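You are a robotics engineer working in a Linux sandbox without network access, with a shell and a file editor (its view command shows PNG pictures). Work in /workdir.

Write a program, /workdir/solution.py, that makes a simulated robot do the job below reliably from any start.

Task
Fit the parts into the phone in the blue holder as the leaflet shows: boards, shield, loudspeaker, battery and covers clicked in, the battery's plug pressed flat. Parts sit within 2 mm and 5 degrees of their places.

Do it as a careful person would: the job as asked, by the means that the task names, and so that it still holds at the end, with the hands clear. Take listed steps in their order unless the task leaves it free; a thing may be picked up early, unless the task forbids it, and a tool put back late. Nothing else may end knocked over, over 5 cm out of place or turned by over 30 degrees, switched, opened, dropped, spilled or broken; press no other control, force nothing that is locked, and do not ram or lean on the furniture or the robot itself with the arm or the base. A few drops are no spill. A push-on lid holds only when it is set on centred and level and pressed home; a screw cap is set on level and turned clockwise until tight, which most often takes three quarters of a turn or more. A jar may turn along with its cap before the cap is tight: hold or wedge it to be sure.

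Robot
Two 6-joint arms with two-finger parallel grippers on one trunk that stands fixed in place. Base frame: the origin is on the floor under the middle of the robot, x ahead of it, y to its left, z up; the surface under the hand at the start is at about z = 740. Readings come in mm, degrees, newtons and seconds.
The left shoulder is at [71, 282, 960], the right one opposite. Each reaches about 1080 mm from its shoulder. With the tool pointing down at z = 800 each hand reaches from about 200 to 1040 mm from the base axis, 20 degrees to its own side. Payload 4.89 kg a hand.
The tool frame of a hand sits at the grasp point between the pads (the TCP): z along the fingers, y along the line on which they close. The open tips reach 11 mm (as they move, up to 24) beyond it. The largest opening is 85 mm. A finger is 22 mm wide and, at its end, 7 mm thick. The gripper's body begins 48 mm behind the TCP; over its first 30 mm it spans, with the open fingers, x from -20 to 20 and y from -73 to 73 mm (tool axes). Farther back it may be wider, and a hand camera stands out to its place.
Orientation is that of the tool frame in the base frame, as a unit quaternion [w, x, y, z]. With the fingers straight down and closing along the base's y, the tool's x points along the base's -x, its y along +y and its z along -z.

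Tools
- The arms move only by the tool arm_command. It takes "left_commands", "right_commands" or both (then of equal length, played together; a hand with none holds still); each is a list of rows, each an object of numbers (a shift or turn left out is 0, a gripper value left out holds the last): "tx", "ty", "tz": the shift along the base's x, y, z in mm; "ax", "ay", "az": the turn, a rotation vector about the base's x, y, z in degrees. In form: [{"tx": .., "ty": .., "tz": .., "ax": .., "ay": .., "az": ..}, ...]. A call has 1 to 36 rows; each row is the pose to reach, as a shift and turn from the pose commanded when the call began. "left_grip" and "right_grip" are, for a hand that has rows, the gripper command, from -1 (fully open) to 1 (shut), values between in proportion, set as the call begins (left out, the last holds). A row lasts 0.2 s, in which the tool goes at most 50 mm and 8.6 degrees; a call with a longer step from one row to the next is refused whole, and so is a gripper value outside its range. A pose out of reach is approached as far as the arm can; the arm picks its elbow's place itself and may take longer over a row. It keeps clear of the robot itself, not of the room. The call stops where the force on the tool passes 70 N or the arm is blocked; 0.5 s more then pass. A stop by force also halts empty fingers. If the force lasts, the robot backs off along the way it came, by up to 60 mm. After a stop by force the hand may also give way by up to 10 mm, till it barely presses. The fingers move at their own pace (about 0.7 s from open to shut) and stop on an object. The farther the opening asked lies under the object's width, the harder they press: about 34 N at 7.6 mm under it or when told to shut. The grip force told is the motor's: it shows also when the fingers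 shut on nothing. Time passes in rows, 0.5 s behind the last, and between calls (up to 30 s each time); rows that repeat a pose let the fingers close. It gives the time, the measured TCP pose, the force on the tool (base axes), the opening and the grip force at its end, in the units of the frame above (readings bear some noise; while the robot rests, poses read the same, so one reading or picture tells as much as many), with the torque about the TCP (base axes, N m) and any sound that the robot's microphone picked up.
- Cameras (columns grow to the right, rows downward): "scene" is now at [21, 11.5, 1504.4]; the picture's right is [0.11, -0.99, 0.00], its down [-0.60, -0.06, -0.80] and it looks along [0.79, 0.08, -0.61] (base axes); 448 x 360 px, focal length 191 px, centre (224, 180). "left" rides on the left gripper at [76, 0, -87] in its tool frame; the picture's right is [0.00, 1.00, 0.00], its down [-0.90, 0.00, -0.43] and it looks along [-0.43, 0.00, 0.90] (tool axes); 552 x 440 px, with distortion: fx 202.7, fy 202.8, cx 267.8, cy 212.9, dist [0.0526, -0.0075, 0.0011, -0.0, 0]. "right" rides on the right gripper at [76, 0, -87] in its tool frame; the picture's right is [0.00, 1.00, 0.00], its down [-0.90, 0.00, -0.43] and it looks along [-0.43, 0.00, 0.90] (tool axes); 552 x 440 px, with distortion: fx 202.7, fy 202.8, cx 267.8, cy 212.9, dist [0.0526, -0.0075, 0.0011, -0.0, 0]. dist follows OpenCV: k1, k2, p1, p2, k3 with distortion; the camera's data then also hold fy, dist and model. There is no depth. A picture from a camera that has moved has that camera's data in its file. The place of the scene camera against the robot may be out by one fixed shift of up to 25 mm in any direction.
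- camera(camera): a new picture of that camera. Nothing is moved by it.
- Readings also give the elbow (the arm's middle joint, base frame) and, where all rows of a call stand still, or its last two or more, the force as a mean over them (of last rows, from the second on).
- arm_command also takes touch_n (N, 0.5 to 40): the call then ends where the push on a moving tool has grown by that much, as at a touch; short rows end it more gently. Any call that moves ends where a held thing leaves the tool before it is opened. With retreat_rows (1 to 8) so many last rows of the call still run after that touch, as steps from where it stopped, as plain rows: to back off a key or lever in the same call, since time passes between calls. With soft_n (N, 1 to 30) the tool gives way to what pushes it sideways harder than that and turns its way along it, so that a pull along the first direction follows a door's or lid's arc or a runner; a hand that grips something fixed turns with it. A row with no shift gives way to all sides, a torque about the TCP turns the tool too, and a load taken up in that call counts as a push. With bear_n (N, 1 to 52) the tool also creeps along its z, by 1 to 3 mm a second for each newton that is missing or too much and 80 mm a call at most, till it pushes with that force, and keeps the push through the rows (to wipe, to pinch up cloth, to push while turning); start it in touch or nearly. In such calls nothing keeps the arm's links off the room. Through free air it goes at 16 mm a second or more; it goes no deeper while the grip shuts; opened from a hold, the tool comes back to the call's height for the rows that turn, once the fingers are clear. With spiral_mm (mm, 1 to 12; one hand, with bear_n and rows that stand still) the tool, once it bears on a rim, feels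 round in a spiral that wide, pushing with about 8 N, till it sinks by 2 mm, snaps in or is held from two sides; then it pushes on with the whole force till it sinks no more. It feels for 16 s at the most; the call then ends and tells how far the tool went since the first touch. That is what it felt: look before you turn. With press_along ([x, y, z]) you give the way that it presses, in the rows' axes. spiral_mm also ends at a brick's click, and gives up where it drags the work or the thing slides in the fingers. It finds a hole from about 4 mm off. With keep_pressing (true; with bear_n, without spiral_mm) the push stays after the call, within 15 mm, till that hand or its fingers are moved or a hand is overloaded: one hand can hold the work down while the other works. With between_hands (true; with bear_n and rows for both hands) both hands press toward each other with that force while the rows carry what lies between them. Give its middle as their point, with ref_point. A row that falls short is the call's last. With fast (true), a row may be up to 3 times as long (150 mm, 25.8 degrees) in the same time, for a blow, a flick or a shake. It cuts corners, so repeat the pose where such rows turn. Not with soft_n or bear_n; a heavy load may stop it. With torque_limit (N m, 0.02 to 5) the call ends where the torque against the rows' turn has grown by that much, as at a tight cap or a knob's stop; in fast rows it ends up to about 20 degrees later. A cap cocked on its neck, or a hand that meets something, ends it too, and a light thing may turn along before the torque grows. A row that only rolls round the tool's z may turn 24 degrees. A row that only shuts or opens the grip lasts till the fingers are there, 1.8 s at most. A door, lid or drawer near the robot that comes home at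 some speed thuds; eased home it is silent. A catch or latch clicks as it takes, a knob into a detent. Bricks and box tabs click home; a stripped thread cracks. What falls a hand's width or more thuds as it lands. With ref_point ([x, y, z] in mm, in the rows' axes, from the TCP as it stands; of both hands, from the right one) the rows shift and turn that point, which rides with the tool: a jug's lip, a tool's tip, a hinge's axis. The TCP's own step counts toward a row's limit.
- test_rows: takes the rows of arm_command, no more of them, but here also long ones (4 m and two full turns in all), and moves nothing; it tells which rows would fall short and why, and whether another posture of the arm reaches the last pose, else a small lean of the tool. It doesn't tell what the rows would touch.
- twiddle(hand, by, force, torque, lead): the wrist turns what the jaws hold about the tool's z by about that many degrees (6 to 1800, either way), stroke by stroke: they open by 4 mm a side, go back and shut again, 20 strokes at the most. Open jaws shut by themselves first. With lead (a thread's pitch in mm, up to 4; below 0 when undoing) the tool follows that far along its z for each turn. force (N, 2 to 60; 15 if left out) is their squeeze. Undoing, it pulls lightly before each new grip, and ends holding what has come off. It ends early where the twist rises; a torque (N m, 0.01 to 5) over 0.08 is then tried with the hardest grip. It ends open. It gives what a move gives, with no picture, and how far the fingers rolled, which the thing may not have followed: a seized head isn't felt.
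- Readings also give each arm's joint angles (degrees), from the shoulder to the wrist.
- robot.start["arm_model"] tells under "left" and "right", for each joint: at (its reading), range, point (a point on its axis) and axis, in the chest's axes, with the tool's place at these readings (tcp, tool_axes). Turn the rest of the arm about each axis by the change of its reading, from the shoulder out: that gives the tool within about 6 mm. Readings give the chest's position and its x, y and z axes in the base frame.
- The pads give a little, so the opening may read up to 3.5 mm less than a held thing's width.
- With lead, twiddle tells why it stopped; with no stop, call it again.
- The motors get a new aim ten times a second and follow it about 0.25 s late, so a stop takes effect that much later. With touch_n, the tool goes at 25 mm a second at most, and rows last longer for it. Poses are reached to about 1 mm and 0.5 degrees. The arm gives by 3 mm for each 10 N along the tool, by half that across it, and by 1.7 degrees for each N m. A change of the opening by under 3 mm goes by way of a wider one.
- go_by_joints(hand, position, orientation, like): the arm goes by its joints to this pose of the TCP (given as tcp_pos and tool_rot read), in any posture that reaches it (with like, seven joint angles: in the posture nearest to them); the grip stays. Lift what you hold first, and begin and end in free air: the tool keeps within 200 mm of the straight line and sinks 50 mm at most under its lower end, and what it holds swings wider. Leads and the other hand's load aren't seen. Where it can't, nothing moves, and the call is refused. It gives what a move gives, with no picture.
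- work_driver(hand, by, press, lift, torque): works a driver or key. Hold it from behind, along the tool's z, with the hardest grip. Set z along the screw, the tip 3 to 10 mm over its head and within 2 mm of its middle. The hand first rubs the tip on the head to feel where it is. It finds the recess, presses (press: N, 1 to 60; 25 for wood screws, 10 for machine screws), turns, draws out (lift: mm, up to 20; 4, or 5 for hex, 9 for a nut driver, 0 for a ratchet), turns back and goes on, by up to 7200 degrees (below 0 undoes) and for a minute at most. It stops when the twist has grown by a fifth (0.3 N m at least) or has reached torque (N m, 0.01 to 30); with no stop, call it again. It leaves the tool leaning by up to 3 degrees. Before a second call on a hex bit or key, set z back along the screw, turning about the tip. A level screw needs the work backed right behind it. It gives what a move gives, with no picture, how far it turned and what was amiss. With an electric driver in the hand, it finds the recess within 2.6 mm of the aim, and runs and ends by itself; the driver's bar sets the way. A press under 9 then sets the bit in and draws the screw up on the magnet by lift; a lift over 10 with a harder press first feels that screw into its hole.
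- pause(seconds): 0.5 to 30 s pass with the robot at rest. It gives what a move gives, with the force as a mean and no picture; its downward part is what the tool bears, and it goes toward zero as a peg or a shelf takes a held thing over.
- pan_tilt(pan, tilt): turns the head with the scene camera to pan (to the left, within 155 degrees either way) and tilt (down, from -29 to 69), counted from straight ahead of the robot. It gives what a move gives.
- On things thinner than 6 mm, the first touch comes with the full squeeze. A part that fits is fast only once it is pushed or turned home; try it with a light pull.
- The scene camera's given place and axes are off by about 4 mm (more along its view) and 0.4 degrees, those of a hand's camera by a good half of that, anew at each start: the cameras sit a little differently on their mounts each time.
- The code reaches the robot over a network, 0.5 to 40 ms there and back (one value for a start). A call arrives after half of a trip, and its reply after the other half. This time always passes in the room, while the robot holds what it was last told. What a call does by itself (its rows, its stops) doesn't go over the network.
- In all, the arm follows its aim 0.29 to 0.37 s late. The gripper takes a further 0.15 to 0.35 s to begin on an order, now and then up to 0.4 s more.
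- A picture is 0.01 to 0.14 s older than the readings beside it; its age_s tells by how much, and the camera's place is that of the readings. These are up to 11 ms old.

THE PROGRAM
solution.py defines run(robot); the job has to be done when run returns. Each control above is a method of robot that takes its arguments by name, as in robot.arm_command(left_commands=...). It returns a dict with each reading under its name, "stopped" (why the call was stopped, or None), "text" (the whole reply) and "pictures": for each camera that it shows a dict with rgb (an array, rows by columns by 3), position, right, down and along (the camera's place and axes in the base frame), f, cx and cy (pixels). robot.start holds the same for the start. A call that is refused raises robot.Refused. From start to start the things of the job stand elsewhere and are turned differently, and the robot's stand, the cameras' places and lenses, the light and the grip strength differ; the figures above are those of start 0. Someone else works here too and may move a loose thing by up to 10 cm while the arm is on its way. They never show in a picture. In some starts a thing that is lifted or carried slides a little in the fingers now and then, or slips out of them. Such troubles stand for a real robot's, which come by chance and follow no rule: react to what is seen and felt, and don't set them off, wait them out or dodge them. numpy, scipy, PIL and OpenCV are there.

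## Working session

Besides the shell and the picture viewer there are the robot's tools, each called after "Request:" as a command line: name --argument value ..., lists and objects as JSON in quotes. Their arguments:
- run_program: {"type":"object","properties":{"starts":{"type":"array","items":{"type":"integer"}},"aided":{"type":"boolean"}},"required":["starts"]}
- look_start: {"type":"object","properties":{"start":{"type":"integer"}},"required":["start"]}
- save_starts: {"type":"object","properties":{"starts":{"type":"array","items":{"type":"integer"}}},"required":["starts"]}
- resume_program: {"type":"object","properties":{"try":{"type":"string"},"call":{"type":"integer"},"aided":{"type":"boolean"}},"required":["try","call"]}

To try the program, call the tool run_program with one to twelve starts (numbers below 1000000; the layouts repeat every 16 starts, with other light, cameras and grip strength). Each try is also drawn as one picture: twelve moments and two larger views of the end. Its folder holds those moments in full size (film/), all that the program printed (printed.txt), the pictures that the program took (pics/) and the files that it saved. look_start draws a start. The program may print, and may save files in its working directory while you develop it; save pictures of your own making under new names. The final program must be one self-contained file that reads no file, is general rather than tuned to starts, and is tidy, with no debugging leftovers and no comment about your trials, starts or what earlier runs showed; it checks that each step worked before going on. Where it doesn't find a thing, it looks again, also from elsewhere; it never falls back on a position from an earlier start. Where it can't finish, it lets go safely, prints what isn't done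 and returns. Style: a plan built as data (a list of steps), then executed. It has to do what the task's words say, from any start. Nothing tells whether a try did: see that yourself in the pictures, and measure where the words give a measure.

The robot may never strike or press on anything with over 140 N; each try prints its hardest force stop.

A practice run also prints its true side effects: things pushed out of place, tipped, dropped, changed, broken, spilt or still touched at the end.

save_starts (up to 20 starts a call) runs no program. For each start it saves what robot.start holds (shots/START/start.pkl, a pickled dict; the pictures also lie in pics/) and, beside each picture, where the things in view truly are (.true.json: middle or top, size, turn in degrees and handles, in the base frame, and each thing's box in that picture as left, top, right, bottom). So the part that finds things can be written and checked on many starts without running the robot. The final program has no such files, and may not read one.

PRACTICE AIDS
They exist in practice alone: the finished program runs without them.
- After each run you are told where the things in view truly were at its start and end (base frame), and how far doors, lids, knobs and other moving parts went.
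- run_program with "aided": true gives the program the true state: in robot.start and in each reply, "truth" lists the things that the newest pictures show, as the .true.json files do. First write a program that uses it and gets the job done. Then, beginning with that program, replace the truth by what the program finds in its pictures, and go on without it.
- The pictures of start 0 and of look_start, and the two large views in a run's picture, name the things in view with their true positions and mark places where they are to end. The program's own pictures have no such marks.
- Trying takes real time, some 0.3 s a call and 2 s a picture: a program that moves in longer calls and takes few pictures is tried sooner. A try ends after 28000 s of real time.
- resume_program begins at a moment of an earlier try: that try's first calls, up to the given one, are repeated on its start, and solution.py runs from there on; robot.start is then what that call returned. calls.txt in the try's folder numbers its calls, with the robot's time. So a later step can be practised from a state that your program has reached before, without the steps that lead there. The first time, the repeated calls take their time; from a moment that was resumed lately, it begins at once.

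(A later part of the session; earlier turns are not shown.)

```bash
cd /workdir && cat src/c_vision.py
```

```text
# ---------------------------------------------------------------- fitting outlines to pictures

CELL = 10               # pictures are compared in square cells of this many pixels
GRAIN = 6.0             # the variance of a pixel that no model explains
FLAT = (0, 1, 5)        # the freedoms of a thing that lies at a known height


@lru_cache(maxsize=None)
def pixel_rays(rows, columns, lens, distortion):
    fx, fy, cx, cy = lens
    pixels = np.stack(np.meshgrid(np.arange(columns), np.arange(rows)), -1).astype(float)
    plain = cv2.undistortPointsIter(
        pixels.reshape(-1, 1, 2), np.array([[fx, 0, cx], [0, fy, cy], [0, 0, 1]]),
        np.array(distortion), None, None, (3, 30, 1e-6)).reshape(rows, columns, 2)
    return np.dstack([plain, np.ones((rows, columns))]).astype(np.float32)


def cells_of(image):
    """Cuts an image into two staggered grids of cells: cells x pixels x channels."""
    windows = np.lib.stride_tricks.sliding_window_view(image, (CELL, CELL), (0, 1))
    return np.concatenate([windows[first::CELL, first::CELL].reshape(-1, image.shape[2], CELL ** 2)
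                           for first in (0, CELL // 2)]).transpose(0, 2, 1)


class View:
    """A hand camera's picture, with the pose of the tool that took it."""

    def __init__(self, picture, tool, opening, mount, blur, cast=1.0):
        self.rgb = np.asarray(picture["rgb"], np.float32)
        self.lens = (picture["f"], picture.get("fy", picture["f"]), picture["cx"], picture["cy"])
        self.distortion = tuple(picture.get("dist", np.zeros(5)))
        self.tool, self.mount, self.blur, self.cast = tool, mount, blur, cast
        self.clear = self.past_gripper(opening)
        self.scales = {}

    @property
    def camera(self):
        return self.tool @ self.mount

    def pixels(self, points):
        """Where points, given in the camera's axes, show in the picture."""
        depth = np.maximum(points[..., 2], 1e-3)
        x, y = points[..., 0] / depth, points[..., 1] / depth
        (fx, fy, cx, cy), (k1, k2, p1, p2, k3) = self.lens, self.distortion
        x, y = np.clip(x, -20, 20), np.clip(y, -20, 20)
        r = np.minimum(x * x + y * y, 4)
        bulge = 1 + r * (k1 + r * (k2 + r * k3))
        return np.stack([fx * (x * bulge + 2 * p1 * x * y + p2 * (r + 2 * x * x)) + cx,
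                         fy * (y * bulge + p1 * (r + 2 * y * y) + 2 * p2 * x * y) + cy], -1)

    def past_gripper(self, opening):
        """Marks the pixels that the gripper does not hide."""
        y, z = opening / 2, tip_length(opening)
        finger = ((y - 0.3, z + 0.5), (y + 8, z + 0.5), (y - 0.3, z - 40), (y + 20, z - 40))
        links = ((y - 1, z - 38), (y + 26, z - 36), (0.3 * y + 8, -58), (85, -58),
                 (0.5 * y + 48, z - 40 - 0.3 * (WIDEST - opening)))
        palm = ((0, -47), (60, -47), (0, -80), (60, -80))
        clear = np.ones(self.rgb.shape[:2], np.uint8)
        for half, section in ((PAD + 0.5, finger), (14, links), (20, palm)):
            for side in (-1, 1):
                corners = [(a, side * b, c) for a in (-half, half) for b, c in section]
                shown = self.pixels(carry(inv(self.mount), corners)).round().astype(np.int32)
                cv2.fillConvexPoly(clear, cv2.convexHull(shown), 0)
        return clear

    def cells(self, scale):
        """Colours, rays and clear pixels of the cells of the picture shrunk by a factor."""
        if scale not in self.scales:
            def shrunk(image):
                return cv2.resize(image, None, fx=1 / scale, fy=1 / scale, interpolation=cv2.INTER_AREA)
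            rgb = self.rgb if scale == 1 else cv2.GaussianBlur(self.rgb, (0, 0), 0.8 * scale)
            clear = cells_of(shrunk(self.clear.astype(np.float32))[..., None] > 0.99)
            keep = clear.mean((1, 2)) > 0.3
            rays = cells_of(shrunk(pixel_rays(*self.clear.shape, self.lens, self.distortion)))[keep]
            self.scales[scale] = (cells_of(shrunk(rgb))[keep], rays, rays.mean(1),
                                  clear[keep].astype(np.float32))
        return self.scales[scale]

    def sample(self, points):
        """The colours at a grid of points of the room, and which of them are in sight."""
        where = self.pixels(carry(inv(self.camera), points)).astype(np.float32)
        return (cv2.remap(self.rgb, where, None, cv2.INTER_LINEAR),
                cv2.remap(self.clear, where, None, cv2.INTER_NEAREST) > 0)


@lru_cache(maxsize=None)
def outline(block):
    """The corners of a block's plan, anticlockwise."""
    per_corner = 1 if block.radius < 0.1 else 2 if block.radius < 1.6 else 4
    angles = (np.arange(4 * per_corner) + 0.5) * np.pi / 2 / per_corner
    ways = np.c_[np.cos(angles), np.sin(angles)]
    core = np.array([block.length, block.width]) / 2 - block.radius
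    return (block.x, block.y) + np.sign(ways) * core + ways * block.radius / np.cos(np.pi / 4 / per_corner)


def regions(blocks, eye):
    """The convex regions that blocks make for an eye, each as its edges in space."""
    def edges(corners):
        return np.stack([corners, np.roll(corners, -1, 0)], 1)

    found = []
    for block in blocks:
        face, base = (np.insert(outline(block), 2, z, 1) for z in (block.face, block.base))
        if block.face < block.base:
            found += [edges(base), np.r_[edges(base), edges(face)]]
            continue
        found.append(edges(face))
        if block.face > block.base:
            raised = eye + (base - eye) * (eye[2] - block.face) / (eye[2] - block.base)
            hull = cv2.convexHull(np.r_[face, raised][:, :2].astype(np.float32), returnPoints=False)
            found.append(edges(np.r_[face, base][hull[:, 0]]))
    return found


def compare(view, blocks, seen_at, motions, scale=1):
    """Compares blocks, at a pose in the camera's axes, with a picture.

    Every region takes its best colour anew in each cell, so light and shade do not matter,
    and cells that the blocks do not explain count for little. Returns the normal equations
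    for the motions (each a function from a small amount to a pose) with the picture's blur
    as the last unknown, and how well the outlines match.
    """
    colours, rays, middles, clear = view.cells(scale)
    blur = view.blur if scale == 1 else np.hypot(view.blur / scale, 0.85)
    shapes = regions(blocks, inv(seen_at)[:3, 3])
    edges = np.vstack(shapes)

    def lines_at(pose):
        ends = carry(pose, edges)
        normal = np.cross(ends[:, 1], ends[:, 0])
        return normal / (norm(normal[:, :2], axis=1, keepdims=True) + 1e-12) * view.lens[0] / scale / blur

    lines = lines_at(seen_at)
    rates = np.zeros(lines.shape + (len(motions) + 1,), np.float32)
    for i, motion in enumerate(motions):
        rates[..., i] = (lines_at(motion(0.01)) - lines) / 0.01
    rates[..., -1] = -lines / blur
    lines, unknowns = lines.astype(np.float32), rates.shape[2]

    crossings, count, first = [], np.zeros(len(colours), int), 0
    for shape in shapes:
        own = lines[first:first + len(shape)]
        crossed = np.nonzero(np.abs((middles @ own.T).min(1)) < 0.55 * CELL / blur + 1)[0]
        depth = rays[crossed] @ own.T
        crossings.append((crossed, count[crossed], depth.min(2), depth.argmin(2) + first))
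        count[crossed] += 1
        first += len(shape)
    cell, slot, depth, edge = (np.concatenate(column) for column in zip(*crossings))
    if not len(cell):
        return np.zeros((unknowns, unknowns)), np.zeros(unknowns), 0.0

    used, row = np.unique(cell, return_inverse=True)
    slots, mask = count.max() + 1, clear[used]
    cover = np.zeros((len(used), CELL ** 2, slots), np.float32)
    cover[row, :, slot] = ndtr(depth) - 0.5
    cover[..., -1] = 1
    cover *= mask
    seen, area = colours[used] * mask, mask.sum((1, 2))
    across = cover.transpose(0, 2, 1)
    solver = inv(across @ cover + np.diag([0.15] * (slots - 1) + [1e-6]).astype(np.float32)) @ across
    paint = solver @ seen
    miss = seen - cover @ paint
    left = (miss ** 2).sum((1, 2)) / area / 3 + GRAIN
    whole = (((seen - seen.sum(1, keepdims=True) / area[:, None, None]) * mask) ** 2).sum((1, 2)) / area / 3 + GRAIN

    slope = np.zeros((len(used), CELL ** 2, unknowns, slots), np.float32)
    slope[row, :, :, slot] = (np.einsum("cpi,cpin->cpn", rays[cell], rates[edge])
                              * np.exp(-depth ** 2 / 2)[..., None] * clear[cell] / np.sqrt(2 * np.pi))
    change = (slope.reshape(len(used), -1, slots) @ paint).reshape(len(used), CELL ** 2, -1)
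    change -= cover @ (solver @ change)
    weight = left[:, None, None] ** -0.5
    change = (change * weight).reshape(-1, unknowns, 3).transpose(0, 2, 1).reshape(-1, unknowns).astype(float)
    return change.T @ change, change.T @ (miss * weight).ravel(), float(np.log(whole / left).mean())


def fit(views, blocks, pose, free=FLAT, scales=(2, 1)):
    """Moves a pose along its free axes till the blocks match the pictures; also tells how well."""
    axes = np.eye(6)[list(free)]
    for scale in scales:
        for _ in range(12):
            terms = []
            for view in views:
                seen_at = inv(view.camera) @ pose
                terms.append(compare(view, blocks, seen_at,
                                     [lambda by, a=a: seen_at @ from_six(a * by) for a in axes], scale))
            normal, pull, match = (sum(column) for column in zip(*terms))
            step = 1.3 * np.linalg.solve(normal[:-1, :-1] + np.eye(len(axes)), pull[:-1])
            pose = pose @ from_six(step @ axes)
            if norm(step) < 0.02 * scale:
                break
    return pose, match / len(views)


def fit_mount(views, blocks, pose, free, scales):
    """Fits a thing's pose, and with it the camera's mount and blur, which it sets in the views."""
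    axes, mount, blur = np.eye(6)[list(free)], views[0].mount, views[0].blur
    stiffness = np.r_[np.zeros(len(axes)), 30, 30, 30, 1500, 1500, 1500, 0]
    for scale in scales:
        for _ in range(8):
            terms = []
            for view in views:
                seen_at = inv(view.camera) @ pose
                motions = [lambda by, a=a: seen_at @ from_six(a * by) for a in axes]
                motions += [lambda by, a=a: from_six(-a * by) @ seen_at for a in np.eye(6)]
                terms.append(compare(view, blocks, seen_at, motions, scale))
            normal, pull, match = (sum(column) for column in zip(*terms))
            off = np.r_[np.zeros(len(axes)), to_six(inv(MOUNT) @ mount), 0]
            held = stiffness / scale ** 3
            step = 1.2 * np.linalg.solve(normal + np.diag(held + 1), pull - held * off)
            pose = pose @ from_six(step[:len(axes)] @ axes)
            mount = mount @ from_six(step[len(axes):-1])
            if scale == 1:
                blur = float(np.clip(blur + 0.7 * step[-1], 0.5, 2.5))
            for view in views:
                view.mount, view.blur = mount, blur
            if norm(step[:-1]) < 0.04 * scale:
                break
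    return pose, match / len(views)
```

```bash
cd /workdir && cat src/d_search.py src/e_arm.py
```

```text
# ---------------------------------------------------------------- searching pictures

def grid(half, pitch):
    """Points in a plane, evenly round its origin."""
    xs, ys = (pitch * np.arange(-n, n + 1) for n in np.ceil(np.multiply(half, (1, 1)) / pitch))
    return np.dstack(np.meshgrid(xs, ys, 0))


def plan_view(views, plane, points):
    """The views blended on a plane, nearer and squarer ones counting for more; black where none sees it."""
    points = carry(plane, points)
    total, weights = 0, 1e-9
    for view in views:
        colours, seen = view.sample(points)
        to_camera = (view.camera[:3, 3] - points) / 100
        weight = (seen * np.maximum(to_camera @ plane[:3, 2], 0) ** 3 / (to_camera ** 2).sum(2) ** 4.5)[..., None]
        total, weights = total + weight * colours / view.cast, weights + weight
    return (total / weights).astype(np.float32)


def edge_field(image):
    """The way that edges run, as vectors of twice the angle, and their strength."""
    down, along = np.gradient(np.atleast_3d(image), axis=(0, 1))
    return (np.dstack([(along ** 2 - down ** 2).mean(2), (2 * along * down).mean(2)]),
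            (along ** 2 + down ** 2).mean(2, keepdims=True))


def tints(image):
    """Brightness, up to that of white, and two hues that do not change with the light."""
    mixed = np.log((image + 2) / COLOURS["white"][0]) @ np.array([[0.18, 1, 0], [0.18, -1, -1], [0.18, 0, 1]])
    return np.minimum(mixed, (0, np.inf, np.inf)).astype(np.float32)


def outside(block, points):
    """How far points lie outside a block's plan."""
    past = np.abs(points[..., :2] - block[:2]) - np.divide(block[2:4], 2) + block.radius
    return norm(np.maximum(past, 0), axis=-1) + np.minimum(past.max(-1), 0) - block.radius


@lru_cache(maxsize=None)
def template(blocks, yaw, pitch, blur):
    """How blocks look from above: their tints, how much each pixel counts, and their edges."""
    points = carry(turn(z=-yaw), grid(np.hypot(*blocks[0][2:4]) / 2 + blur, pitch))
    image, edges, length = np.array(COLOURS[blocks[0].material]), 0, 0
    for block in blocks:
        cover = ndtr(-outside(block, points) / blur)
        image = image + cover[..., None] * (COLOURS[block.material] - image)
        if block.material != "glass":
            field, strength = edge_field(cover)
            edges, length = edges + field, length + strength.sum()
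    weight = ndtr(-1.5 * outside(blocks[0], points) / blur - 1)
    return tints(image), (weight / weight.sum()).astype(np.float32), (edges / length).astype(np.float32)


def likeness(image, blocks, yaws, pitch, blur):
    """For each yaw and pixel, how much the image there looks like the blocks: 1 at most."""
    def summed(values, weights):
        return cv2.matchTemplate(values, weights, cv2.TM_CCORR)

    seen = tints(image)
    field, strength = edge_field(np.log(image + 10))
    field, squares, light = field / (strength + 0.04 ** 2), (seen ** 2).sum(2), seen[..., 0].copy()
    scores = []
    for yaw in yaws:
        tint, weight, edges = template(blocks, yaw, pitch, blur)
        weighted = tint * weight[..., None]
        power, brightness = (tint * weighted).sum(), weighted[..., 0].sum()
        miss = (summed(squares, weight) - 2 * summed(seen, weighted) + power
                - 0.7 * (summed(light, weight) - brightness) ** 2)
        leeway = 1 + 30 * (power - brightness ** 2)
        scores.append(summed(field, edges) - 3 * np.sqrt(np.maximum(miss, 0) / leeway + 0.03 ** 2))
    return np.array(scores)


def spot(views, part, planes, half, count, blur):
    """The likeliest poses of a part that lies on one of some parallel planes, the best first."""
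    pitch = float(np.clip(part.body.length / 16, 0.7 * blur, 2))
    points = grid(np.add(half, np.hypot(*part.body[2:4]) / 2 + 2), pitch)
    yaws = np.arange(0, part.period or 1, 7.5 if part.body.width > 30 else 15)
    scores = np.array([likeness(plan_view(views, plane @ shift(z=(part.body.face + part.top) / 2), points),
                                part.blocks, yaws, pitch, float(np.hypot(blur, 0.5 * pitch))) for plane in planes])
    border = (len(points) - scores.shape[2]) // 2
    points, best, found = points[border:-border, border:-border], scores.max((0, 1)), []
    for _ in range(count):
        row, column = np.unravel_index(best.argmax(), best.shape)
        level, yaw = np.unravel_index(scores[..., row, column].argmax(), scores.shape[:2])
        found.append((best[row, column], planes[level] @ shift(*points[row, column]) @ turn(z=yaws[yaw])))
        best[norm(points - points[row, column], axis=2) < max(8, part.body.length / 2)] = -np.inf
    return found


def locate(views, part, point, heights):
    """Finds a part that lies near a point, level or aslant: its likeness and its pose."""
    def spotted(slant):
        return spot(views, part, [shift(point[0], point[1], z) @ slant for z in heights], 14, 1, 0.8)[0]

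    def best_fit(starts, free):
        fits = [fit(views, part.blocks, start, free + (5,) * bool(part.period), (1,)) for start in starts]
        return max(((match, spot(views, part, [pose], 0, 1, 0.8)[0][0], pose) for pose, match in fits),
                   key=lambda found: found[0] + found[1])

    level = best_fit([spotted(np.eye(4))[1]], (0, 1, 2))
    aslant = best_fit([level[2]], (0, 1, 2, 3, 4))
    if aslant[0] > 1.04 * level[0] or level[1] < 0.1:
        slants = sorted((spotted(turn(*np.multiply(way, angle))) for angle in (15, 35)
                         for way in ((1, 0), (0, 1), (-1, 0), (0, -1))), key=lambda found: -found[0])
        aslant = best_fit([aslant[2], slants[0][1], slants[1][1]], (0, 1, 2, 3, 4))
    return (aslant if aslant[0] > 1.13 * level[0] or aslant[1] > level[1] + 0.08 else level)[1:]


def changes(before, after, plane, points):
    """How much each point of a plane looks unlike it did before, whatever the light."""
    old, new = (plan_view(views, plane, points) for views in (before, after))
    seen = cv2.erode(np.uint8((old * new).any(2)), np.ones((15, 15), np.uint8))
    old, new = np.log(old + 20), np.log(new + 20)
    new -= cv2.GaussianBlur(np.clip(new - old, -0.2, 0.2), (0, 0), 12)
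    return seen * np.maximum(new - cv2.dilate(old, None), cv2.erode(old, None) - new).clip(0).sum(2)


def patches(views, plane, half, belongs):
    """The rectangles round the larger patches of some colour on a plane: pose, length and width."""
    points = grid(half, 2)
    mask = belongs(*plan_view(views, plane, points).transpose(2, 0, 1)).astype(np.uint8)
    mask = cv2.morphologyEx(mask, cv2.MORPH_OPEN, np.ones((3, 3), np.uint8))
    for contour in cv2.findContours(mask, cv2.RETR_EXTERNAL, cv2.CHAIN_APPROX_SIMPLE)[0]:
        corners = points[contour[:, 0, 1], contour[:, 0, 0], :2].astype(np.float32)
        middle, sides, angle = cv2.minAreaRect(corners)
        if min(sides) > 60:
            yield plane @ shift(*middle) @ turn(z=angle + 90 * (sides[0] < sides[1])), max(sides), min(sides)


# ---------------------------------------------------------------- the hands

ARM_SPAN = 803.0        # shoulder to wrist, with the elbow still a little bent
STEEPEST = 42           # the lean at which the hand camera still clears the bench
CLEAR_HEIGHT = BENCH_HEIGHT + 33        # fingertips at this height pass over the work
ROW_KEYS = ("tx", "ty", "tz", "ax", "ay", "az")


class Trouble(Exception):
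    """A step did not work out."""


def pointing(lean=0.0):
    """The tool's turn with the fingers down, closing along y and leaning out along x."""
    return turn(y=180 - lean)


@lru_cache(maxsize=None)
def finger_points(opening, stroke=0):
    """Points on the ends and backs of the fingers while they open by a stroke, in the tool's axes."""
    across = np.linspace(-PAD - 0.3, PAD + 0.3, 13)
    section = [(y, 0) for y in np.linspace(0, 7.5 + stroke / 2, 7)] + [(9.5 + stroke / 2, 7), (12 + stroke / 2, 14)]
    return np.array([(x, side * (opening / 2 + y), tip_length(opening) - back)
                     for x, side, (y, back) in product(across, (-1, 1), section)])


class Hand:
    def __init__(self, robot, side):
        self.robot, self.side, self.reply = robot, side, robot.start
        self.outward = 1 if side == "left" else -1
        self.root = np.add(robot.start["chest position"], robot.start["arm_model"][side]["point"][0])
        self.aim = self.pose
        self.mount, self.blur, self.cast = MOUNT, 1.0, 1.0
        self.camera_offsets, self.sounds = [], ""

    def reading(self, name):
        return np.array(self.reply[f"{self.side}_{name}"], float)

    @property
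    def pose(self):
        w, x, y, z = self.reading("tool_rot")
        return frame(self.reading("tcp_pos"), Rotation.from_quat((x, y, z, w)).as_matrix())

    @property
    def opening(self):
        return float(self.reading("grip_width"))

    @property
    def holding(self):
        return self.opening > 2 and self.reading("gripper_force") > 1.5

    def stretch(self, pose):
        """The distance from shoulder to wrist that a pose of the tool asks for."""
        wrist = pose[:3, 3] - 242 * pose[:3, 2] - self.root
        swing = np.arctan2(wrist[1], wrist[0]) + self.outward * np.arcsin(min(1, 134 / norm(wrist[:2])))
        hinge = np.array([-np.sin(swing), np.cos(swing), 0])
        link = np.cross(pose[:3, 2], hinge)
        wrist -= 100 * link / norm(link)
        return norm(wrist - hinge * (wrist @ hinge))

    def reaches(self, pose):
        """Whether the tool can get to a pose from above, with its camera not on the far side."""
        return (pose[0, 0] < 0.2 and abs(pose[1, 2]) < 0.4 and -0.4 < -pose[2, 0] < np.sin(np.radians(STEEPEST + 1))
                and max(self.stretch(pose), self.stretch(up(pose, 25))) < ARM_SPAN)

    def over(self, site, opening, least_lean=0):
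        """The pose that has the near corners of the fingertips at a site, leaning as reach demands."""
        for lean in range(least_lean, STEEPEST + 1, 2):
            pose = site @ pointing(lean) @ shift(-PAD, 0, -tip_length(opening))
            if self.reaches(pose):
                return pose
        return None

    def towards(self, site, opening, least_lean=0, spin=0):
        """A pose to look from: over a site, or as near to it as the arm gets with a slight lean."""
        for back in range(0, 500, 4):
            pose = (site @ shift(-back) @ pointing(least_lean + min(back, 48) / 2) @ turn(z=spin)
                    @ shift(0, 0, -tip_length(opening)))
            if self.stretch(pose) < ARM_SPAN:
                return pose
        raise Trouble("a place to look from is out of reach")

    def play(self, poses, opening=None, **options):
        """Runs through poses, one a row. Tells whether a touch that was asked for ended them."""
        if opening is not None:
            options[f"{self.side}_grip"] = float(np.clip(1 - 2 * opening / WIDEST, -1, 1))
        for first in range(0, len(poses), 36):
            batch = poses[first:first + 36]
            rows = [dict(zip(ROW_KEYS, map(float, gap(self.aim, pose)))) for pose in batch]
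            self.reply = self.robot.arm_command(**{f"{self.side}_commands": rows}, **options)
            self.sounds += self.reply.get("heard") or ""
            stopped = self.reply["stopped"] or ""
            if "as was asked" in stopped:
                way = gap(self.aim, batch[-1])
                done = gap(self.aim, self.pose)[:3] @ way[:3] / (way[:3] @ way[:3] + 1e-9)
                self.aim = moved(self.aim, way * done)
                return True
            if stopped or "out of reach" in self.reply["text"]:
                self.aim = self.pose
                raise Trouble(stopped.split(";")[0] or "a pose was out of reach")
            self.aim = batch[-1]
        return False

    def move(self, *stops, step=35.0, rest=0, **options):
        """Goes through poses in straight lines, then rests for some rows."""
        poses = []
        for start, end in zip((self.aim,) + stops, stops):
            way = gap(start, end)
            rows = int(max(1, np.ceil(norm(way[:3]) / step), np.ceil(norm(way[3:]) / 8)))
            poses += [moved(start, way * (i + 1) / rows) for i in range(rows)]
        return self.play(poses + [stops[-1]] * rest, **options)

    def trim(self, share):
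        """Rows count from the commanded pose, which creeps; this draws its estimate to the measured one."""
        self.aim = moved(self.aim, gap(self.aim, self.pose) * share)

    def travel(self, pose, opening, rest=3):
        """Takes the empty hand to a pose, over the top of the work."""
        def raised(tool):
            return up(tool, max(0, CLEAR_HEIGHT - carry(tool, finger_points(0))[:, 2].min()))

        if norm(gap(self.aim, raised(self.aim))) > 1:
            self.move(raised(self.aim), step=10)
        self.move(raised(pose), pose, opening=opening, rest=rest)
        self.trim(0.15)

    def touch(self, pose, force=2.0):
        """Goes slowly towards a pose. Tells whether it met something on the way."""
        return self.move(pose, step=0.7, touch_n=force)

    def set_opening(self, opening, rest=4):
        self.play([self.aim] * rest, opening)

    def settle(self, target, tolerance, hop=(1.5, 1.5, 2)):
        """Brings the fingertips to a pose, within tolerances along the pads, across them and in height.

        The joints stick at small steps, so the hand hops there.
        """
        tip, axes = (0, 0, tip_length(self.opening)), turn(z=yaw_of(target))[:3, :3]
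        for tries in range(15):
            miss = (carry(target, tip) - carry(self.pose, tip)) @ axes
            if np.all(np.abs(miss) <= np.add(tolerance, 0.02 * tries)) or norm(self.reading("wrist_force")) > 4:
                return
            self.trim(0.2)
            self.play([shift(*hop) @ target, target, target])

    def hover(self, target, opening, tolerance):
        """Takes the empty hand to just over a pose."""
        self.travel(up(target, 14), opening)
        self.move(up(target, 6), step=4, rest=1)
        self.settle(up(target, 6), tolerance)

    def park(self):
        rise = float(np.clip(BENCH_HEIGHT + 180 - self.aim[2, 3], 0, 140))
        self.move(shift(-0.1 * rise, 0, 0.3 * rise) @ self.aim, shift(-0.6 * rise, 0, rise) @ self.aim,
                  shift(540, 440 * self.outward, BENCH_HEIGHT + 250) @ pointing(), step=45)

    def look(self):
        """Takes a picture. The tool's pose is the mean of its reading and of the camera's."""
        picture = self.robot.camera(camera=self.side)["pictures"][self.side]
        axes = Rotation.from_matrix(np.c_[picture["right"], picture["down"], picture["along"]])
        apart = gap(self.pose, frame(picture["position"], axes.as_matrix()) @ inv(MOUNT))
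        self.camera_offsets.append(apart[:3].copy())
        apart[:3] -= np.median(self.camera_offsets, 0)
        return View(picture, moved(self.pose, apart / 2), self.opening, self.mount, self.blur, self.cast)

    def look_from(self, pose, opening=WIDEST):
        self.travel(pose, opening)
        return self.look()
```

```bash
cd /workdir && cat src/f_plan.py
```

```text
# ---------------------------------------------------------------- choosing grips and ways

class Relief:
    """The heights of things on the bench, one for each square millimetre."""
    ORIGIN = (300, -700)

    def __init__(self, things):
        self.heights = np.full((1400, 900), BENCH_HEIGHT, np.float32)
        for pose, blocks in things:
            for block in blocks:
                corners = self.cells(carry(pose, np.insert(outline(block), 2, block.face, 1)))
                cv2.fillConvexPoly(self.heights, corners, float(pose[2, 3] + block.face))

    def cells(self, points):
        return np.clip(np.round(points[..., :2] - self.ORIGIN), 0, (899, 1399)).astype(np.int32)

    def under(self, points, values=None):
        cells = self.cells(points)
        return (self.heights if values is None else values)[cells[..., 1], cells[..., 0]]

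    def rise(self, points):
        """How far points have to rise to be clear of everything."""
        return float((self.under(points) - points[..., 2]).max())

    def way(self, start, end, corners, part):
        """Of the ways round some corners, the one with the least under it: its corner and height."""
        def highest(heights, deep, wide):
            return cv2.dilate(heights, np.ones((int(wide), int(deep)), np.uint8))

        def cost(points):
            return self.under(points, clutter).mean() * norm(points[-1] - points[0])

        deep, wide = part.body.width + 4, part.body.length + 24
        steps_beside, steps_ahead = (np.float32(np.abs(slope) > 1) for slope in np.gradient(self.heights))
        clutter = highest(steps_beside, deep, wide) + 0.3 * highest(steps_ahead, deep, wide) + 0.05
        legs = min((np.linspace([start, corner], [corner, end], 100, axis=1) for corner in corners),
                   key=lambda pair: cost(pair[0]) + cost(pair[1]))
        return legs[1, 0], float(self.under(legs, highest(self.heights, deep + 40, wide + 20)).max())


Grip = namedtuple("Grip", "cost tool side span depth")      # the tool's pose is in the part's axes
Grasp = namedtuple("Grasp", "cost hand tool grip grounded goal")    # the goal is where it takes the part
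Push = namedtuple("Push", "cost hand tool end grounded")
ROOM = 6                # how much wider than a part the fingers are as they come down


@lru_cache(maxsize=None)
def grips(part):
    """The ways to hold a part by two opposite sides."""
    body, found = part.body, []
    depth = min(body.face - body.base + 1, 3.9)
    for side in range(0, 360, 90 if part.period else 30):
        span, width = part.extent(side)
        for lean, aside in product(range(-40, 61, 2), (0, -0.16, 0.16, -0.32, 0.32) if width > 20 else (0,)):
            near = 1 if lean >= 0 else -1
            corner = aside * width - near * min(PAD, 0.6 / max(np.tan(np.radians(abs(lean))), 1e-6))
            tool = (turn(z=side) @ shift(0, corner, body.face - depth) @ turn(z=90)
                    @ pointing(lean) @ shift(-near * PAD, 0, -tip_length(span)))
            found.append(Grip(max(lean / 20, -lean / 8) + 5 * abs(aside), tool, side, span, depth))
    return found


@lru_cache(maxsize=None)
def pushers():
    """The ways to push along -x with the shut fingertips, their leading edge at the origin; with costs."""
    found = []
    for heading, lean in product(range(0, 360, 90), range(0, STEEPEST + 1, 6)):
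        tool = turn(z=heading) @ pointing(lean)
        points = carry(tool, finger_points(0))
        low = points[points[:, 2] < points[:, 2].min() + 1.3]
        overhang = 40 / lean if heading == 180 and lean else 0
        found.append((lean / 40 + overhang, shift(-low[:, 0].min(), -low[:, 1].mean(), -low[:, 2].min()) @ tool))
    return found


@dataclass
class Planner:
    """Chooses how to get at one part, wherever it lies."""
    part: Part
    hands: list             # the handier one first
    relief: Relief
    home: np.ndarray
    spare: np.ndarray       # open ground on which the part can be turned and gripped anew
    tried: list             # the tool's poses in earlier attempts

    def staleness(self, tool):
        return 3 * sum(norm((other - tool) * (40, 40, 40, 1)) < 9 for other in self.tried)

    def grasp(self, pose):
        """The best way to take the part home, or else to the spare place."""
        choices = []
        for grip in grips(self.part):
            tool = pose @ grip.tool
            rise = self.relief.rise(carry(tool, finger_points(grip.span + 2, ROOM - 2)))
            bite = grip.depth - max(0, rise)
            if bite < 0.9:
                continue
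            rides_up = rise > 0.5 and abs(grip.tool[2, 0]) < 0.15
            cost = (grip.cost + max(0, rise - 1.1) + 10 * max(0, 1.7 - bite) + 2 * rides_up
                    + 10 * abs(tool[2, 1]) + 1 + tool[0, 0] + self.staleness(tool))
            for rank, hand in enumerate(self.hands):
                grasp = Grasp(cost + rank, hand, up(tool, max(0, rise)), grip, rise > -0.5, self.home)
                crosswise = abs(wrap(grip.side, self.part.period or 30)) / 45
                choices += [grasp._replace(cost=grasp.cost + crosswise),
                            grasp._replace(cost=grasp.cost + 4, goal=self.spare)]
        for grasp in sorted(choices, key=lambda choice: choice.cost):
            if grasp.hand.reaches(grasp.tool):
                homeward = grasp.goal is self.home
                yaws = range(0, 360, homeward and self.part.period or 15)
                for yaw in sorted(yaws, key=lambda yaw: abs(wrap(yaw + homeward * grasp.grip.side))):
                    if grasp.hand.reaches(grasp.goal @ turn(z=yaw) @ grasp.grip.tool):
                        return grasp._replace(goal=grasp.goal @ turn(z=yaw))
        return None

    def push(self, pose, goal):
        """The best way to push a side of the part in to where it would be at a goal."""
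        body, choices = self.part.body, []
        depth = min(body.face - body.base + 0.5, 3)
        for side, share in product(range(0, 360, 90), (0, -0.35, 0.35)):
            span, width = self.part.extent(side)
            wall, aside = goal @ turn(z=side) @ shift(span / 2), share * max(width, 13)
            edge = carry(inv(wall) @ pose @ turn(z=side),
                         [(span / 2, y, body.face) for y in (aside, -width / 2, width / 2)])
            if edge[0, 0] < -0.4:
                continue
            sweep = np.outer(np.arange(0, edge[:, 0].max() + 4.5, 1.5), wall[:3, 0])
            for cost, pusher in pushers():
                end = wall @ shift(-0.7, edge[0, 1], edge[0, 2] - depth) @ pusher
                if not any(hand.reaches(end) for hand in self.hands):
                    continue
                rise = self.relief.rise(carry(end, finger_points(0)) + sweep[:, None])
                bite, end = depth - max(0, rise), up(end, max(0, rise))
                start = shift(*sweep[-1]) @ end
                need = min(edge[0, 0], 4) - 8 * pose[:3, 2] @ wall[:3, 0]
                cost = (cost + abs(share)) / 2 + 3 * max(0, 1.4 - bite) + 4 - need + self.staleness(start)
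                choices += [Push(cost + rank, hand, start, end, rise > -0.5) for rank, hand in enumerate(self.hands)
                            if bite > 0.4 and hand.reaches(start) and hand.reaches(end)]
        return min(choices, key=lambda choice: choice.cost, default=None)

    def slid(self, pose, goal):
        """How the part will lie once pushed to a goal: level on even ground, else as it lies now."""
        underside = carry(goal, self.part.underside)
        if tilt_of(pose) > 1 and np.ptp(self.relief.under(underside)) > 2:
            return frame(goal[:3, 3], pose[:3, :3])
        return up(goal, self.relief.rise(underside))

    def freeing(self, pose):
        """Pushes that slide the part on, never uphill, each with the cost of the grasp that follows it."""
        level = shift(*pose[:3, 3]) @ turn(z=yaw_of(pose))
        for side in range(0, 360, 90):
            span, width = self.part.extent(side)
            way = (level @ turn(z=side))[:3, 0]
            front = carry(pose @ turn(z=side), [(span / 2 - 1, y, self.part.body.base)
                                                for y in np.linspace(1.5 - width / 2, width / 2 - 1.5, 20)])
            lowest = front[:, 2].max()
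            for length in range(2, 48, 2):
                ground = self.relief.under(front + length * way).max()
                if ground > lowest + 1.2:
                    break
                lowest = min(lowest, ground)
                if length in (4, 8, 14, 22, 32, 46):
                    goal = shift(*length * way) @ level
                    push = self.push(pose, goal)
                    if push and gap(push.tool, push.end)[:3] @ way > 1:
                        grasp = self.grasp(self.slid(pose, goal))
                        yield push._replace(cost=push.cost + 2 + (grasp.cost + length / 15 if grasp else 30 - length / 15))

    def best(self, pose):
        """What to do next about a part that is not at its place: a grasp or a push."""
        seen = inv(self.home) @ pose
        choices = [self.grasp(pose)]
        if norm(seen[:2, 3]) < 9 and abs(yaw_of(seen)) < 15:
            push = self.push(pose, self.home)
            choices.append(push and push._replace(cost=push.cost - 4))
        if all(choice is None or choice.cost > 3.5 for choice in choices):
            choices += self.freeing(pose)
        if not any(choices):
            raise Trouble("it lies where the fingers cannot get at it")
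        return min(filter(None, choices), key=lambda choice: choice.cost)
```

```bash
cd /workdir && head -n 400 src/g_job.py
```

```text
# ---------------------------------------------------------------- the job

SURE, LIKELY = 0.22, 0.08       # likenesses
ATTEMPTS = 24
WORK_AREA = (180, 380)          # half its depth and half its width
LOOKOUTS = ((760, 0), (850, -60), (650, 0), (760, 250), (760, -250))
STATIONS = ((-50, -30), (20, 70), (-70, 170), (-60, 290), (40, 210))    # ahead of and beside the phone
CALIBRATION = ((0, 0, 70), (-75, 0, 30), (-25, 22, 35), (25, 0, 30), (75, 0, 30))   # spin, lean, height
ROLL = shift(0, WIDEST / 2, tip_length(WIDEST)) @ turn(x=4) @ shift(0, -WIDEST / 2, -tip_length(WIDEST))

Sighting = namedtuple("Sighting", "likeness stance pose")


def freedoms(part):
    return FLAT if part.period else (0, 1)


class Job:
    def __init__(self, robot):
        self.hands = [Hand(robot, "left"), Hand(robot, "right")]
        self.hand = None
        self.holder = None      # the pose of the holder and of the phone in it
        self.overview = {}      # each hand's first views of the bench
        self.boards = []
        self.posts = {}         # where each part lay at first
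        self.waiting = {}       # the parts that are still there
        self.last_seen = None   # where the part being fitted is thought to be
        self.fitted = []

    def use(self, hand):
        """Makes a hand the one at work, with the other one out of the way."""
        if hand is not self.hand:
            self.hand = None
            next(other for other in self.hands if other is not hand).park()
            hand.move(shift(660, 100 * hand.outward, BENCH_HEIGHT + 190) @ pointing(), step=45, rest=2)
            hand.trim(1)
            self.hand = hand
        return hand

    def hands_for(self, point):
        """Both hands, the one on the side of a point first; over the phone, the one at work."""
        aside = point[1] - self.holder[1, 3]
        return sorted(self.hands, key=lambda hand: -hand.outward * aside - 220 * (hand is self.hand))

    def reach_over(self, site, opening, least_lean=0):
        """Takes a hand that gets to a site, and tells its pose there."""
        for hand in self.hands_for(site[:3, 3]):
            pose = hand.over(site, opening, least_lean)
            if pose is not None:
                self.use(hand)
                return pose
        raise Trouble("it is out of reach")

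    def home(self, part):
        return self.holder @ shift(*part.place)

    def over_holder(self, pose):
        return outside(HOLDER[0], (inv(self.holder) @ pose)[:3, 3]) < 0

    def lies_true(self, part, pose, slack):
        """Whether a part lies well enough to be pressed. A pocket squares a part by itself."""
        seen = inv(self.home(part)) @ pose
        return (norm(seen[:2, 3]) < 1.4 * slack and tilt_of(seen) < 5 * slack
                and abs(yaw_of(seen)) < (8 if part in POCKETED else 3.6) * slack)

    def relief(self):
        things = self.boards + [(self.holder, HOLDER + SHELL + POCKETS)]
        things += [(pose, part.blocks if part in self.waiting else (post(part),)) for part, pose in self.posts.items()]
        things += [(self.home(part), part.blocks) for part in self.fitted]
        if BATTERY in self.waiting:
            things.append((self.waiting[BATTERY], (RAISED_PLUG,)))
        return Relief(things)

    # ------------------------------------------------------------ looking

    def find_phone(self):
        hand = self.use(self.hands[0])
        for x, y in LOOKOUTS:
            view = hand.look_from(hand.towards(shift(x, y, BENCH_HEIGHT + 200), WIDEST, 15))
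            for pose, length, width in patches([view], shift(x, y, BENCH_HEIGHT - BENCH), 350,
                                               lambda red, green, blue: (blue > 1.4 * red) & (blue > green)):
                if abs(length - HOLDER[0].length) < 25 and abs(width - HOLDER[0].width) < 25:
                    self.holder = fit([view], HOLDER, pose, scales=(4, 2))[0]
                    return
        raise Trouble("the blue holder is not in sight")

    def calibrate(self, side):
        """Measures the phone, and on it the mount, the sharpness and the colours of a hand's camera."""
        hand = self.use(next(hand for hand in self.hands if hand.side == side))
        middle = self.holder[:3, 3] + (0, 25 * hand.outward, 0)
        site = shift(*middle) @ turn(z=np.degrees(np.arctan2(*(middle - hand.root)[1::-1])) / 2)
        views = [hand.look_from(hand.towards(site @ shift(30, 0, height), WIDEST, lean, spin))
                 for spin, lean, height in CALIBRATION]
        pose, _ = fit_mount(views, HOLDER, self.holder, FLAT, (4, 2))
        pose, _ = max((fit(views, EMPTY_PHONE, pose @ turn(z=yaw), scales=(2,)) for yaw in (0, 180)),
                      key=lambda found: found[1])
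        pose, match = fit_mount(views, EMPTY_PHONE, pose, FLAT, (2, 1))
        if match < 0.8:
            raise Trouble("the holder does not show an empty phone")
        self.holder = moved(pose, gap(pose, self.holder) / 2) if self.overview else pose
        hand.mount, hand.blur = views[0].mount, views[0].blur
        ends = carry(pose, np.hstack([grid((14, 34), 2) + (x, 0, 4) for x in (-60, -48, 64)]))
        hand.cast = np.median(np.vstack([colours[seen] for colours, seen in
                                         (view.sample(ends) for view in views)]), 0) / GREY
        self.overview[hand] = self.survey(hand)

    def survey(self, hand, ahead=0, aside=0):
        self.use(hand)
        sites = [shift(*self.holder[:3, 3]) @ shift(x + ahead, (y + aside) * hand.outward, 100) for x, y in STATIONS]
        return [hand.look_from(hand.towards(site, WIDEST)) for site in sites]

    def plane(self, level):
        """The middle of the work area, at some height in the phone's axes."""
        return shift(*self.holder[:3, 3]) @ shift(-60, 0, level)

    def candidates(self, part, views, levels):
        """The poses at which a part seems to lie, leaving out those of other parts."""
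        others = [self.home(other) for other in self.fitted] + list(self.waiting.values())
        return [pose for score, pose in spot(views, part, [self.plane(level) for level in levels], WORK_AREA, 4, 1.2)
                if score > -0.1 and all(norm(gap(other, pose)[:2]) > 3 for other in others)]

    def find_parts(self):
        views = sum(self.overview.values(), [])
        boards = patches(views, self.plane(BOARD), np.add(WORK_AREA, 30),
                         lambda red, green, blue: (blue > 0.85 * red) & (red > 0.87 * blue) & (green > 0.9 * GREY))
        self.boards = [(pose, (Block(0, 0, length, width, 0, 0, 0),)) for pose, length, width in boards
                       if 150 < width and length < 240]
        for part in PARTS:
            for pose in [pose for pose in self.candidates(part, views, (POST,)) if not self.over_holder(pose)][:1]:
                self.posts[part] = self.waiting[part] = pose

    def inspect(self, shapes, point, views):
        """Looks closely for any of a part's stances near a point, each time from two more sides."""
        opening, aside = min(WIDEST, shapes[0].body.length + 40), point[1] - self.holder[1, 3]
        site = shift(point[0] - 8, point[1], BENCH_HEIGHT + 40)
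        above = self.reach_over(site, opening)
        inward = -np.sign(aside) if abs(aside) > 110 else self.hand.outward
        poses = [self.hand.towards(site @ shift(11, 70 * inward, 5), opening), above]
        if views:
            poses = [self.hand.towards(site @ shift(50, 0, 5), opening, 0, spin) for spin in (0, 80 * inward)]
        views += [self.hand.look_from(pose, opening) for pose in poses]
        return max((self.measure(shape, point, views) for shape in shapes),
                   key=lambda seen: seen.likeness + 0.2 * (seen.stance in PARTS))

    def measure(self, part, point, views):
        relief = self.relief()
        ground = relief.under(point + grid(16, 2))
        heights = np.arange(ground.min(), max(ground.max(), self.holder[2, 3]) + 5, 2.4)
        score, pose = locate(views, part, point, heights)
        if tilt_of(pose) < 0.1:
            pose = spot(views, part, [self.resting(part, pose, relief)], 4, 1, 0.8)[0][1]
            pose = fit(views, part.blocks, pose, freedoms(part), (1,))[0]
            score = spot(views, part, [pose], 0, 1, 0.8)[0][0]
        yaw = yaw_of(inv(self.holder) @ pose)
        return Sighting(score, part, pose @ turn(z=wrap(yaw, part.period or 1) - yaw))

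    def resting(self, part, pose, relief):
        """Brings the pose of a level part to the height of what it most likely lies on."""
        rises = [relief.rise(carry(pose, points)) for points in (part.underside, (0, 0, part.body.base))]
        if norm(gap(pose, self.home(part))[:2]) < 2.5:
            rises.insert(0, gap(pose, self.home(part))[2] + AJAR * part.clicks)
        elif not self.over_holder(pose):
            rises.insert(0, self.holder[2, 3] + POST - pose[2, 3])
        rise = next((rise for rise in rises if -1.3 < rise < 2), min(rises, key=abs))
        return up(pose, rise) if rise > -5 else pose

    def strays(self, part, hand, views):
        """The points at which the bench has changed most, other than by the work done."""
        points = grid(WORK_AREA, 1)
        change = changes(self.overview[hand], views, self.plane(0), points)
        points = carry(self.plane(0), points)
        for other, pose in [*self.posts.items(), *((other, self.home(other)) for other in self.fitted)]:
            if other not in self.waiting:
                change[outside(other.body, carry(inv(pose), points)) < 5] = 0
        change = cv2.GaussianBlur(change, (0, 0), part.body.width / 4)
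        for _ in range(2):
            point = points[np.unravel_index(change.argmax(), change.shape)]
            change[norm(points - point, axis=2) < 1.5 * part.body.width] = 0
            yield point

    def guesses(self, part, troubled):
        """Where to look for a part, where it was last and then all over: point, credit and stances."""
        if self.last_seen is not None:
            yield self.last_seen[:3, 3], 0.15, stances(part) if troubled else (part,)
        first, second = sorted(self.hands, key=lambda hand: hand is not self.hand)
        for hand, ahead, aside in ((first, 0, 0), (first, -50, -40), (second, 0, 0)):
            views = self.survey(hand, ahead, aside)
            if not ahead:
                yield from ((point, 0.05, stances(part)) for point in self.strays(part, hand, views))
            yield from ((pose[:3, 3], 0, (part,)) for pose in self.candidates(part, views, (BENCH, BOARD, 0, DECK)))

    def find(self, part, doubts):
        """Tells how and where a part lies. Doubts are poses at which the fingers did not find it."""
        best = Sighting(LIKELY, None, None)
        for point, credit, shapes in self.guesses(part, bool(doubts)):
            if all(hand.over(shift(*point), WIDEST) is None for hand in self.hands):
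                continue
            views = []
            for again in (False, True):
                score, stance, pose = self.inspect(shapes, point, views)
                misses = sum(norm(gap(pose, doubt)[:2]) < 3 for doubt in doubts)
                seen = Sighting(score + credit - 0.05 * misses, stance, pose)
                if seen.likeness > SURE and (again or stance is part and not misses):
                    return seen
                if seen.likeness < -0.05:
                    break
            best = max(best, seen, key=lambda found: found.likeness)
        if best.pose is None:
            raise Trouble("it is not in sight")
        return best

    # ------------------------------------------------------------ handling

    def pick(self, part, pose, grasp):
        """Takes a part up. Returns its pose in the tool's axes.

        Where it barely fits between the fingers, one comes down first and closes up to it.
        """
        hand, span = self.use(grasp.hand), grasp.grip.span
        opening, snug = min(WIDEST, span + ROOM), span + ROOM > WIDEST
        target = grasp.tool @ shift(y=2.5) @ ROLL if snug else grasp.tool
        hand.hover(target, opening, (1, 0.7, 1))
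        if hand.touch(up(target, -3 * grasp.grounded)):
            if gap(target, hand.pose)[2] > 1.3:
                raise Trouble("the fingers meet something on the way down")
            hand.move(up(hand.aim, 0.7 if snug else -1))
        elif not grasp.grounded:
            hand.settle(target, (1.2, 1.2, 0.4), hop=(0.7, 0.7, 2))
        if snug:
            level = hand.aim @ inv(ROLL) @ shift(y=-4)
            hand.move(level @ ROLL, level @ ROLL, level, step=1.5, rest=2)
        else:
            hand.set_opening(span + 2, rest=2)
        hand.set_opening(span - np.interp(span, (10, 20, 50, 84), (2.5, 4, 5, 8)))
        if not hand.holding or abs(hand.opening - span) > 1:
            hand.set_opening(opening)
            raise Trouble("the fingers did not close on it")
        held = frame((inv(hand.pose) @ pose)[:3, 3] * (1, 0, 1), inv(grasp.grip.tool)[:3, :3])
        hand.move(up(hand.aim, max(10, self.holder[2, 3] + 14 - pose[2, 3])), step=6, rest=2)
        return self.in_hand(part, held)

    def in_hand(self, part, held):
        """Looks where a part sits along the pads, which centre and square it."""
        view = self.hand.look()
        expected = view.tool @ held
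        seen, match = fit([view], part.blocks, expected, (0, 1), (1,))
        if not self.hand.holding:
            raise Trouble("it is not in the fingers")
        if match < 0.5 or norm(gap(expected, seen)) > 1.6:
            return held
        return frame((inv(view.tool) @ seen)[:3, 3] * (1, 0, 1), held[:3, :3])

    def put(self, part, held, grasp):
        """Carries a part low over the clearest ground, and lets it go just over its goal."""
        hand, span = self.hand, grasp.grip.span
        self.last_seen, relief = None, self.relief()

        def load(tool):
            return carry(tool, np.r_[finger_points(span, 6), carry(held, part.underside - (0, 0, 0.5))])

        def release_pose(goal):
            return up(goal @ inv(held), relief.rise(load(goal @ inv(held))) + 0.7)

        start, end = (hand.aim @ held)[:3, 3], grasp.goal[:3, 3]
        corners = [end] + list(self.holder[:3, 3] + grid((40, 200), 20).reshape(-1, 3) - (120, 0, 0))
        corner, highest = relief.way(start, end, corners, part)
        release = release_pose(grasp.goal)
        hand.move(*(up(tool, highest + 5 - load(tool)[:, 2].min())
                    for tool in (hand.aim, shift(*corner - end) @ release, release)), step=25, rest=3)
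        if not hand.holding:
            raise Trouble("it left the fingers")
        self.last_seen = grasp.goal

        view = hand.look()
        sunk, match = fit([view], part.blocks, view.tool @ held, (2,), (1,))
        if match > 0.5 and gap(view.tool @ held, sunk)[2] < -1:
            held = inv(view.tool) @ sunk
        seen, match = fit([view], HOLDER, self.holder, scales=(1,))
        drift = gap(grasp.goal, seen @ inv(self.holder) @ grasp.goal)
        release = release_pose(moved(grasp.goal, drift / 2) if match > 0.8 and norm(drift) < 1.5 else grasp.goal)
        hand.move(release, step=3, rest=1)
        hand.settle(release, (0.3, 0.3, 0.6))
        hand.set_opening(min(WIDEST, span + 4))
        hand.move(up(hand.aim, 8), step=4)

    def push(self, pose, push):
        """Slides a part along with the shut fingertips."""
        hand = self.use(push.hand)
        hand.hover(push.tool, 0, (0.5, 0.5, 0.6))
        hand.touch(up(push.tool, -1 * push.grounded))
        height, way = gap(push.tool, hand.aim)[2], gap(push.tool, push.end)[:3]
        if height > 1.3:
            raise Trouble("the fingers do not get down behind it")
        start = hand.aim
        hand.touch(up(push.end, height), force=4)
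        self.last_seen = shift(*gap(start, hand.aim)[:3] - 3 * way / norm(way)) @ pose
        back = shift(*-1.5 * way / norm(way)) @ hand.aim
        hand.move(back, back, up(back, 9), step=3)

    def press(self, part):
        """Presses a part that lies at its place down with the shut fingertips. Tells if it is home."""
        middle = self.home(part) @ shift(3 * (part is CHARGING_BOARD), 0, part.top)
        seated = self.reach_over(middle @ turn(z=90), 0, 20)
        hand = self.hand
        hand.hover(seated, 0, (0.8, 0.6, 2))
        if not hand.touch(up(seated, -3)):
            raise Trouble("there is nothing to press")
        for push in (3, 5):
            hand.move(up(hand.aim, -push), step=1, rest=2)
            height = gap(seated, hand.pose)[2]
            if self.clicked() or not part.clicks:
                break
        hand.move(up(seated, 10), step=3)
        return self.clicked() if part.clicks else -0.9 < height < 0.7

    def clicked(self):
        return any("snap" in hand.sounds for hand in self.hands)

    def let_go(self):
        """Sets down whatever the hand at work holds, and lifts the fingers away."""
        hand = self.hand
        if hand is None:
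            return
        if hand.holding:
            hand.touch(up(hand.aim, -40))
            hand.set_opening(min(WIDEST, hand.opening + 6))
        hand.move(up(hand.aim, 10), step=4)

    # ------------------------------------------------------------ the steps

    def fit_part(self, part):
        """Looks where a part lies and does what that calls for, till the part is home."""
        tried, doubts, pressed = [], [], False
        self.last_seen = self.waiting.pop(part, None)
        for hand in self.hands:
            hand.sounds = ""
        for _ in range(ATTEMPTS):
            _, stance, pose = self.find(part, doubts)
            self.last_seen = pose
            pressed = stance is part and not pressed and self.lies_true(part, pose, min(1.3, 0.95 + 0.05 * len(tried)))
            try:
                if not pressed:
                    self.bring_home(stance, pose, tried)
                elif self.press(part):
                    self.fitted.append(part)
                    return
            except Trouble as trouble:
                print(f"The {part.name}: {trouble}. Looking again.")
                doubts.append(pose)
                self.let_go()
        raise Trouble("it does not go into its place")

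    def bring_home(self, part, pose, tried):
        """Moves a part towards its place; an overturned one to the holder's edge, off which it tips over."""
        brink = self.holder @ shift(72, -np.sign(self.holder[0, 1]) * (HOLDER[0].width / 2 + 1), HOLDER[0].face)
        spare = shift(-130) @ up(self.holder, BENCH - part.body.base)
        goal = self.home(part) if part in PARTS else brink @ turn(z=90)
        move = Planner(part, self.hands_for(pose[:3, 3]), self.relief(), goal, spare, tried).best(pose)
        tried.append(move.tool)
        if isinstance(move, Push):
            self.push(pose, move)
        else:
            self.put(part, self.pick(part, pose, move), move)

    def press_plug(self):
        """Follows the plug's arc down with the shut fingertips, then feels that it lies flat."""
        def site(angle):
            return self.holder @ shift(-31, 7.5, 7.5) @ turn(y=angle) @ shift(-12) @ turn(y=-angle) @ turn(z=90)

        flat = self.reach_over(site(0), 0, 20)
        arc = [site(angle) @ inv(site(0)) @ flat for angle in range(70, -1, -10)]
        for push in (5, 8, 12):
            self.hand.travel(up(arc[0], 8), 0, rest=4)
            self.hand.move(*arc, up(flat, -push), step=1.5, rest=3)
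            height = gap(flat, self.hand.pose)[2]
            self.hand.move(up(flat, 14), step=3)
            if height < 0.2:
                return
        raise Trouble("it does not go flat")

    def clear_hands(self):
        if self.hand is not None:
            self.hand.park()
        self.hand = None


Step = namedtuple("Step", "words action arguments", defaults=[()])


def fitting(*parts):
    return [Step(f"fit the {part.name}", Job.fit_part, (part,)) for part in parts]


PLAN = [
    Step("find the phone", Job.find_phone),
    Step("measure the phone with the left camera", Job.calibrate, ("left",)),
    Step("measure the phone with the right camera", Job.calibrate, ("right",)),
    Step("find the parts", Job.find_parts),
```

```bash
cd /workdir && tail -n +401 src/g_job.py
```

```text
    *fitting(FRONT_CAMERA, EARPIECE, WIDE_CAMERA, MAIN_CAMERA, MAIN_BOARD, SHIELD,
             MOTOR, CHARGING_BOARD, LOUDSPEAKER, ANTENNA_COVER, BATTERY),
    Step("press the battery's plug flat", Job.press_plug),
    *fitting(MAIN_COVER),
]


def run(robot):
    job = Job(robot)
    for number, step in enumerate(PLAN):
        try:
            step.action(job, *step.arguments)
        except (Trouble, robot.Refused) as trouble:
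            print(f"Could not {step.words}: {trouble}.")
            print("Not done: " + "; ".join(left.words for left in PLAN[number:]) + ".")
            break
    else:
        print("All parts are fitted and the plug is flat.")
    try:
        job.let_go()
        job.clear_hands()
    except (Trouble, robot.Refused) as trouble:
        print(f"Could not take the hand away: {trouble}.")
```

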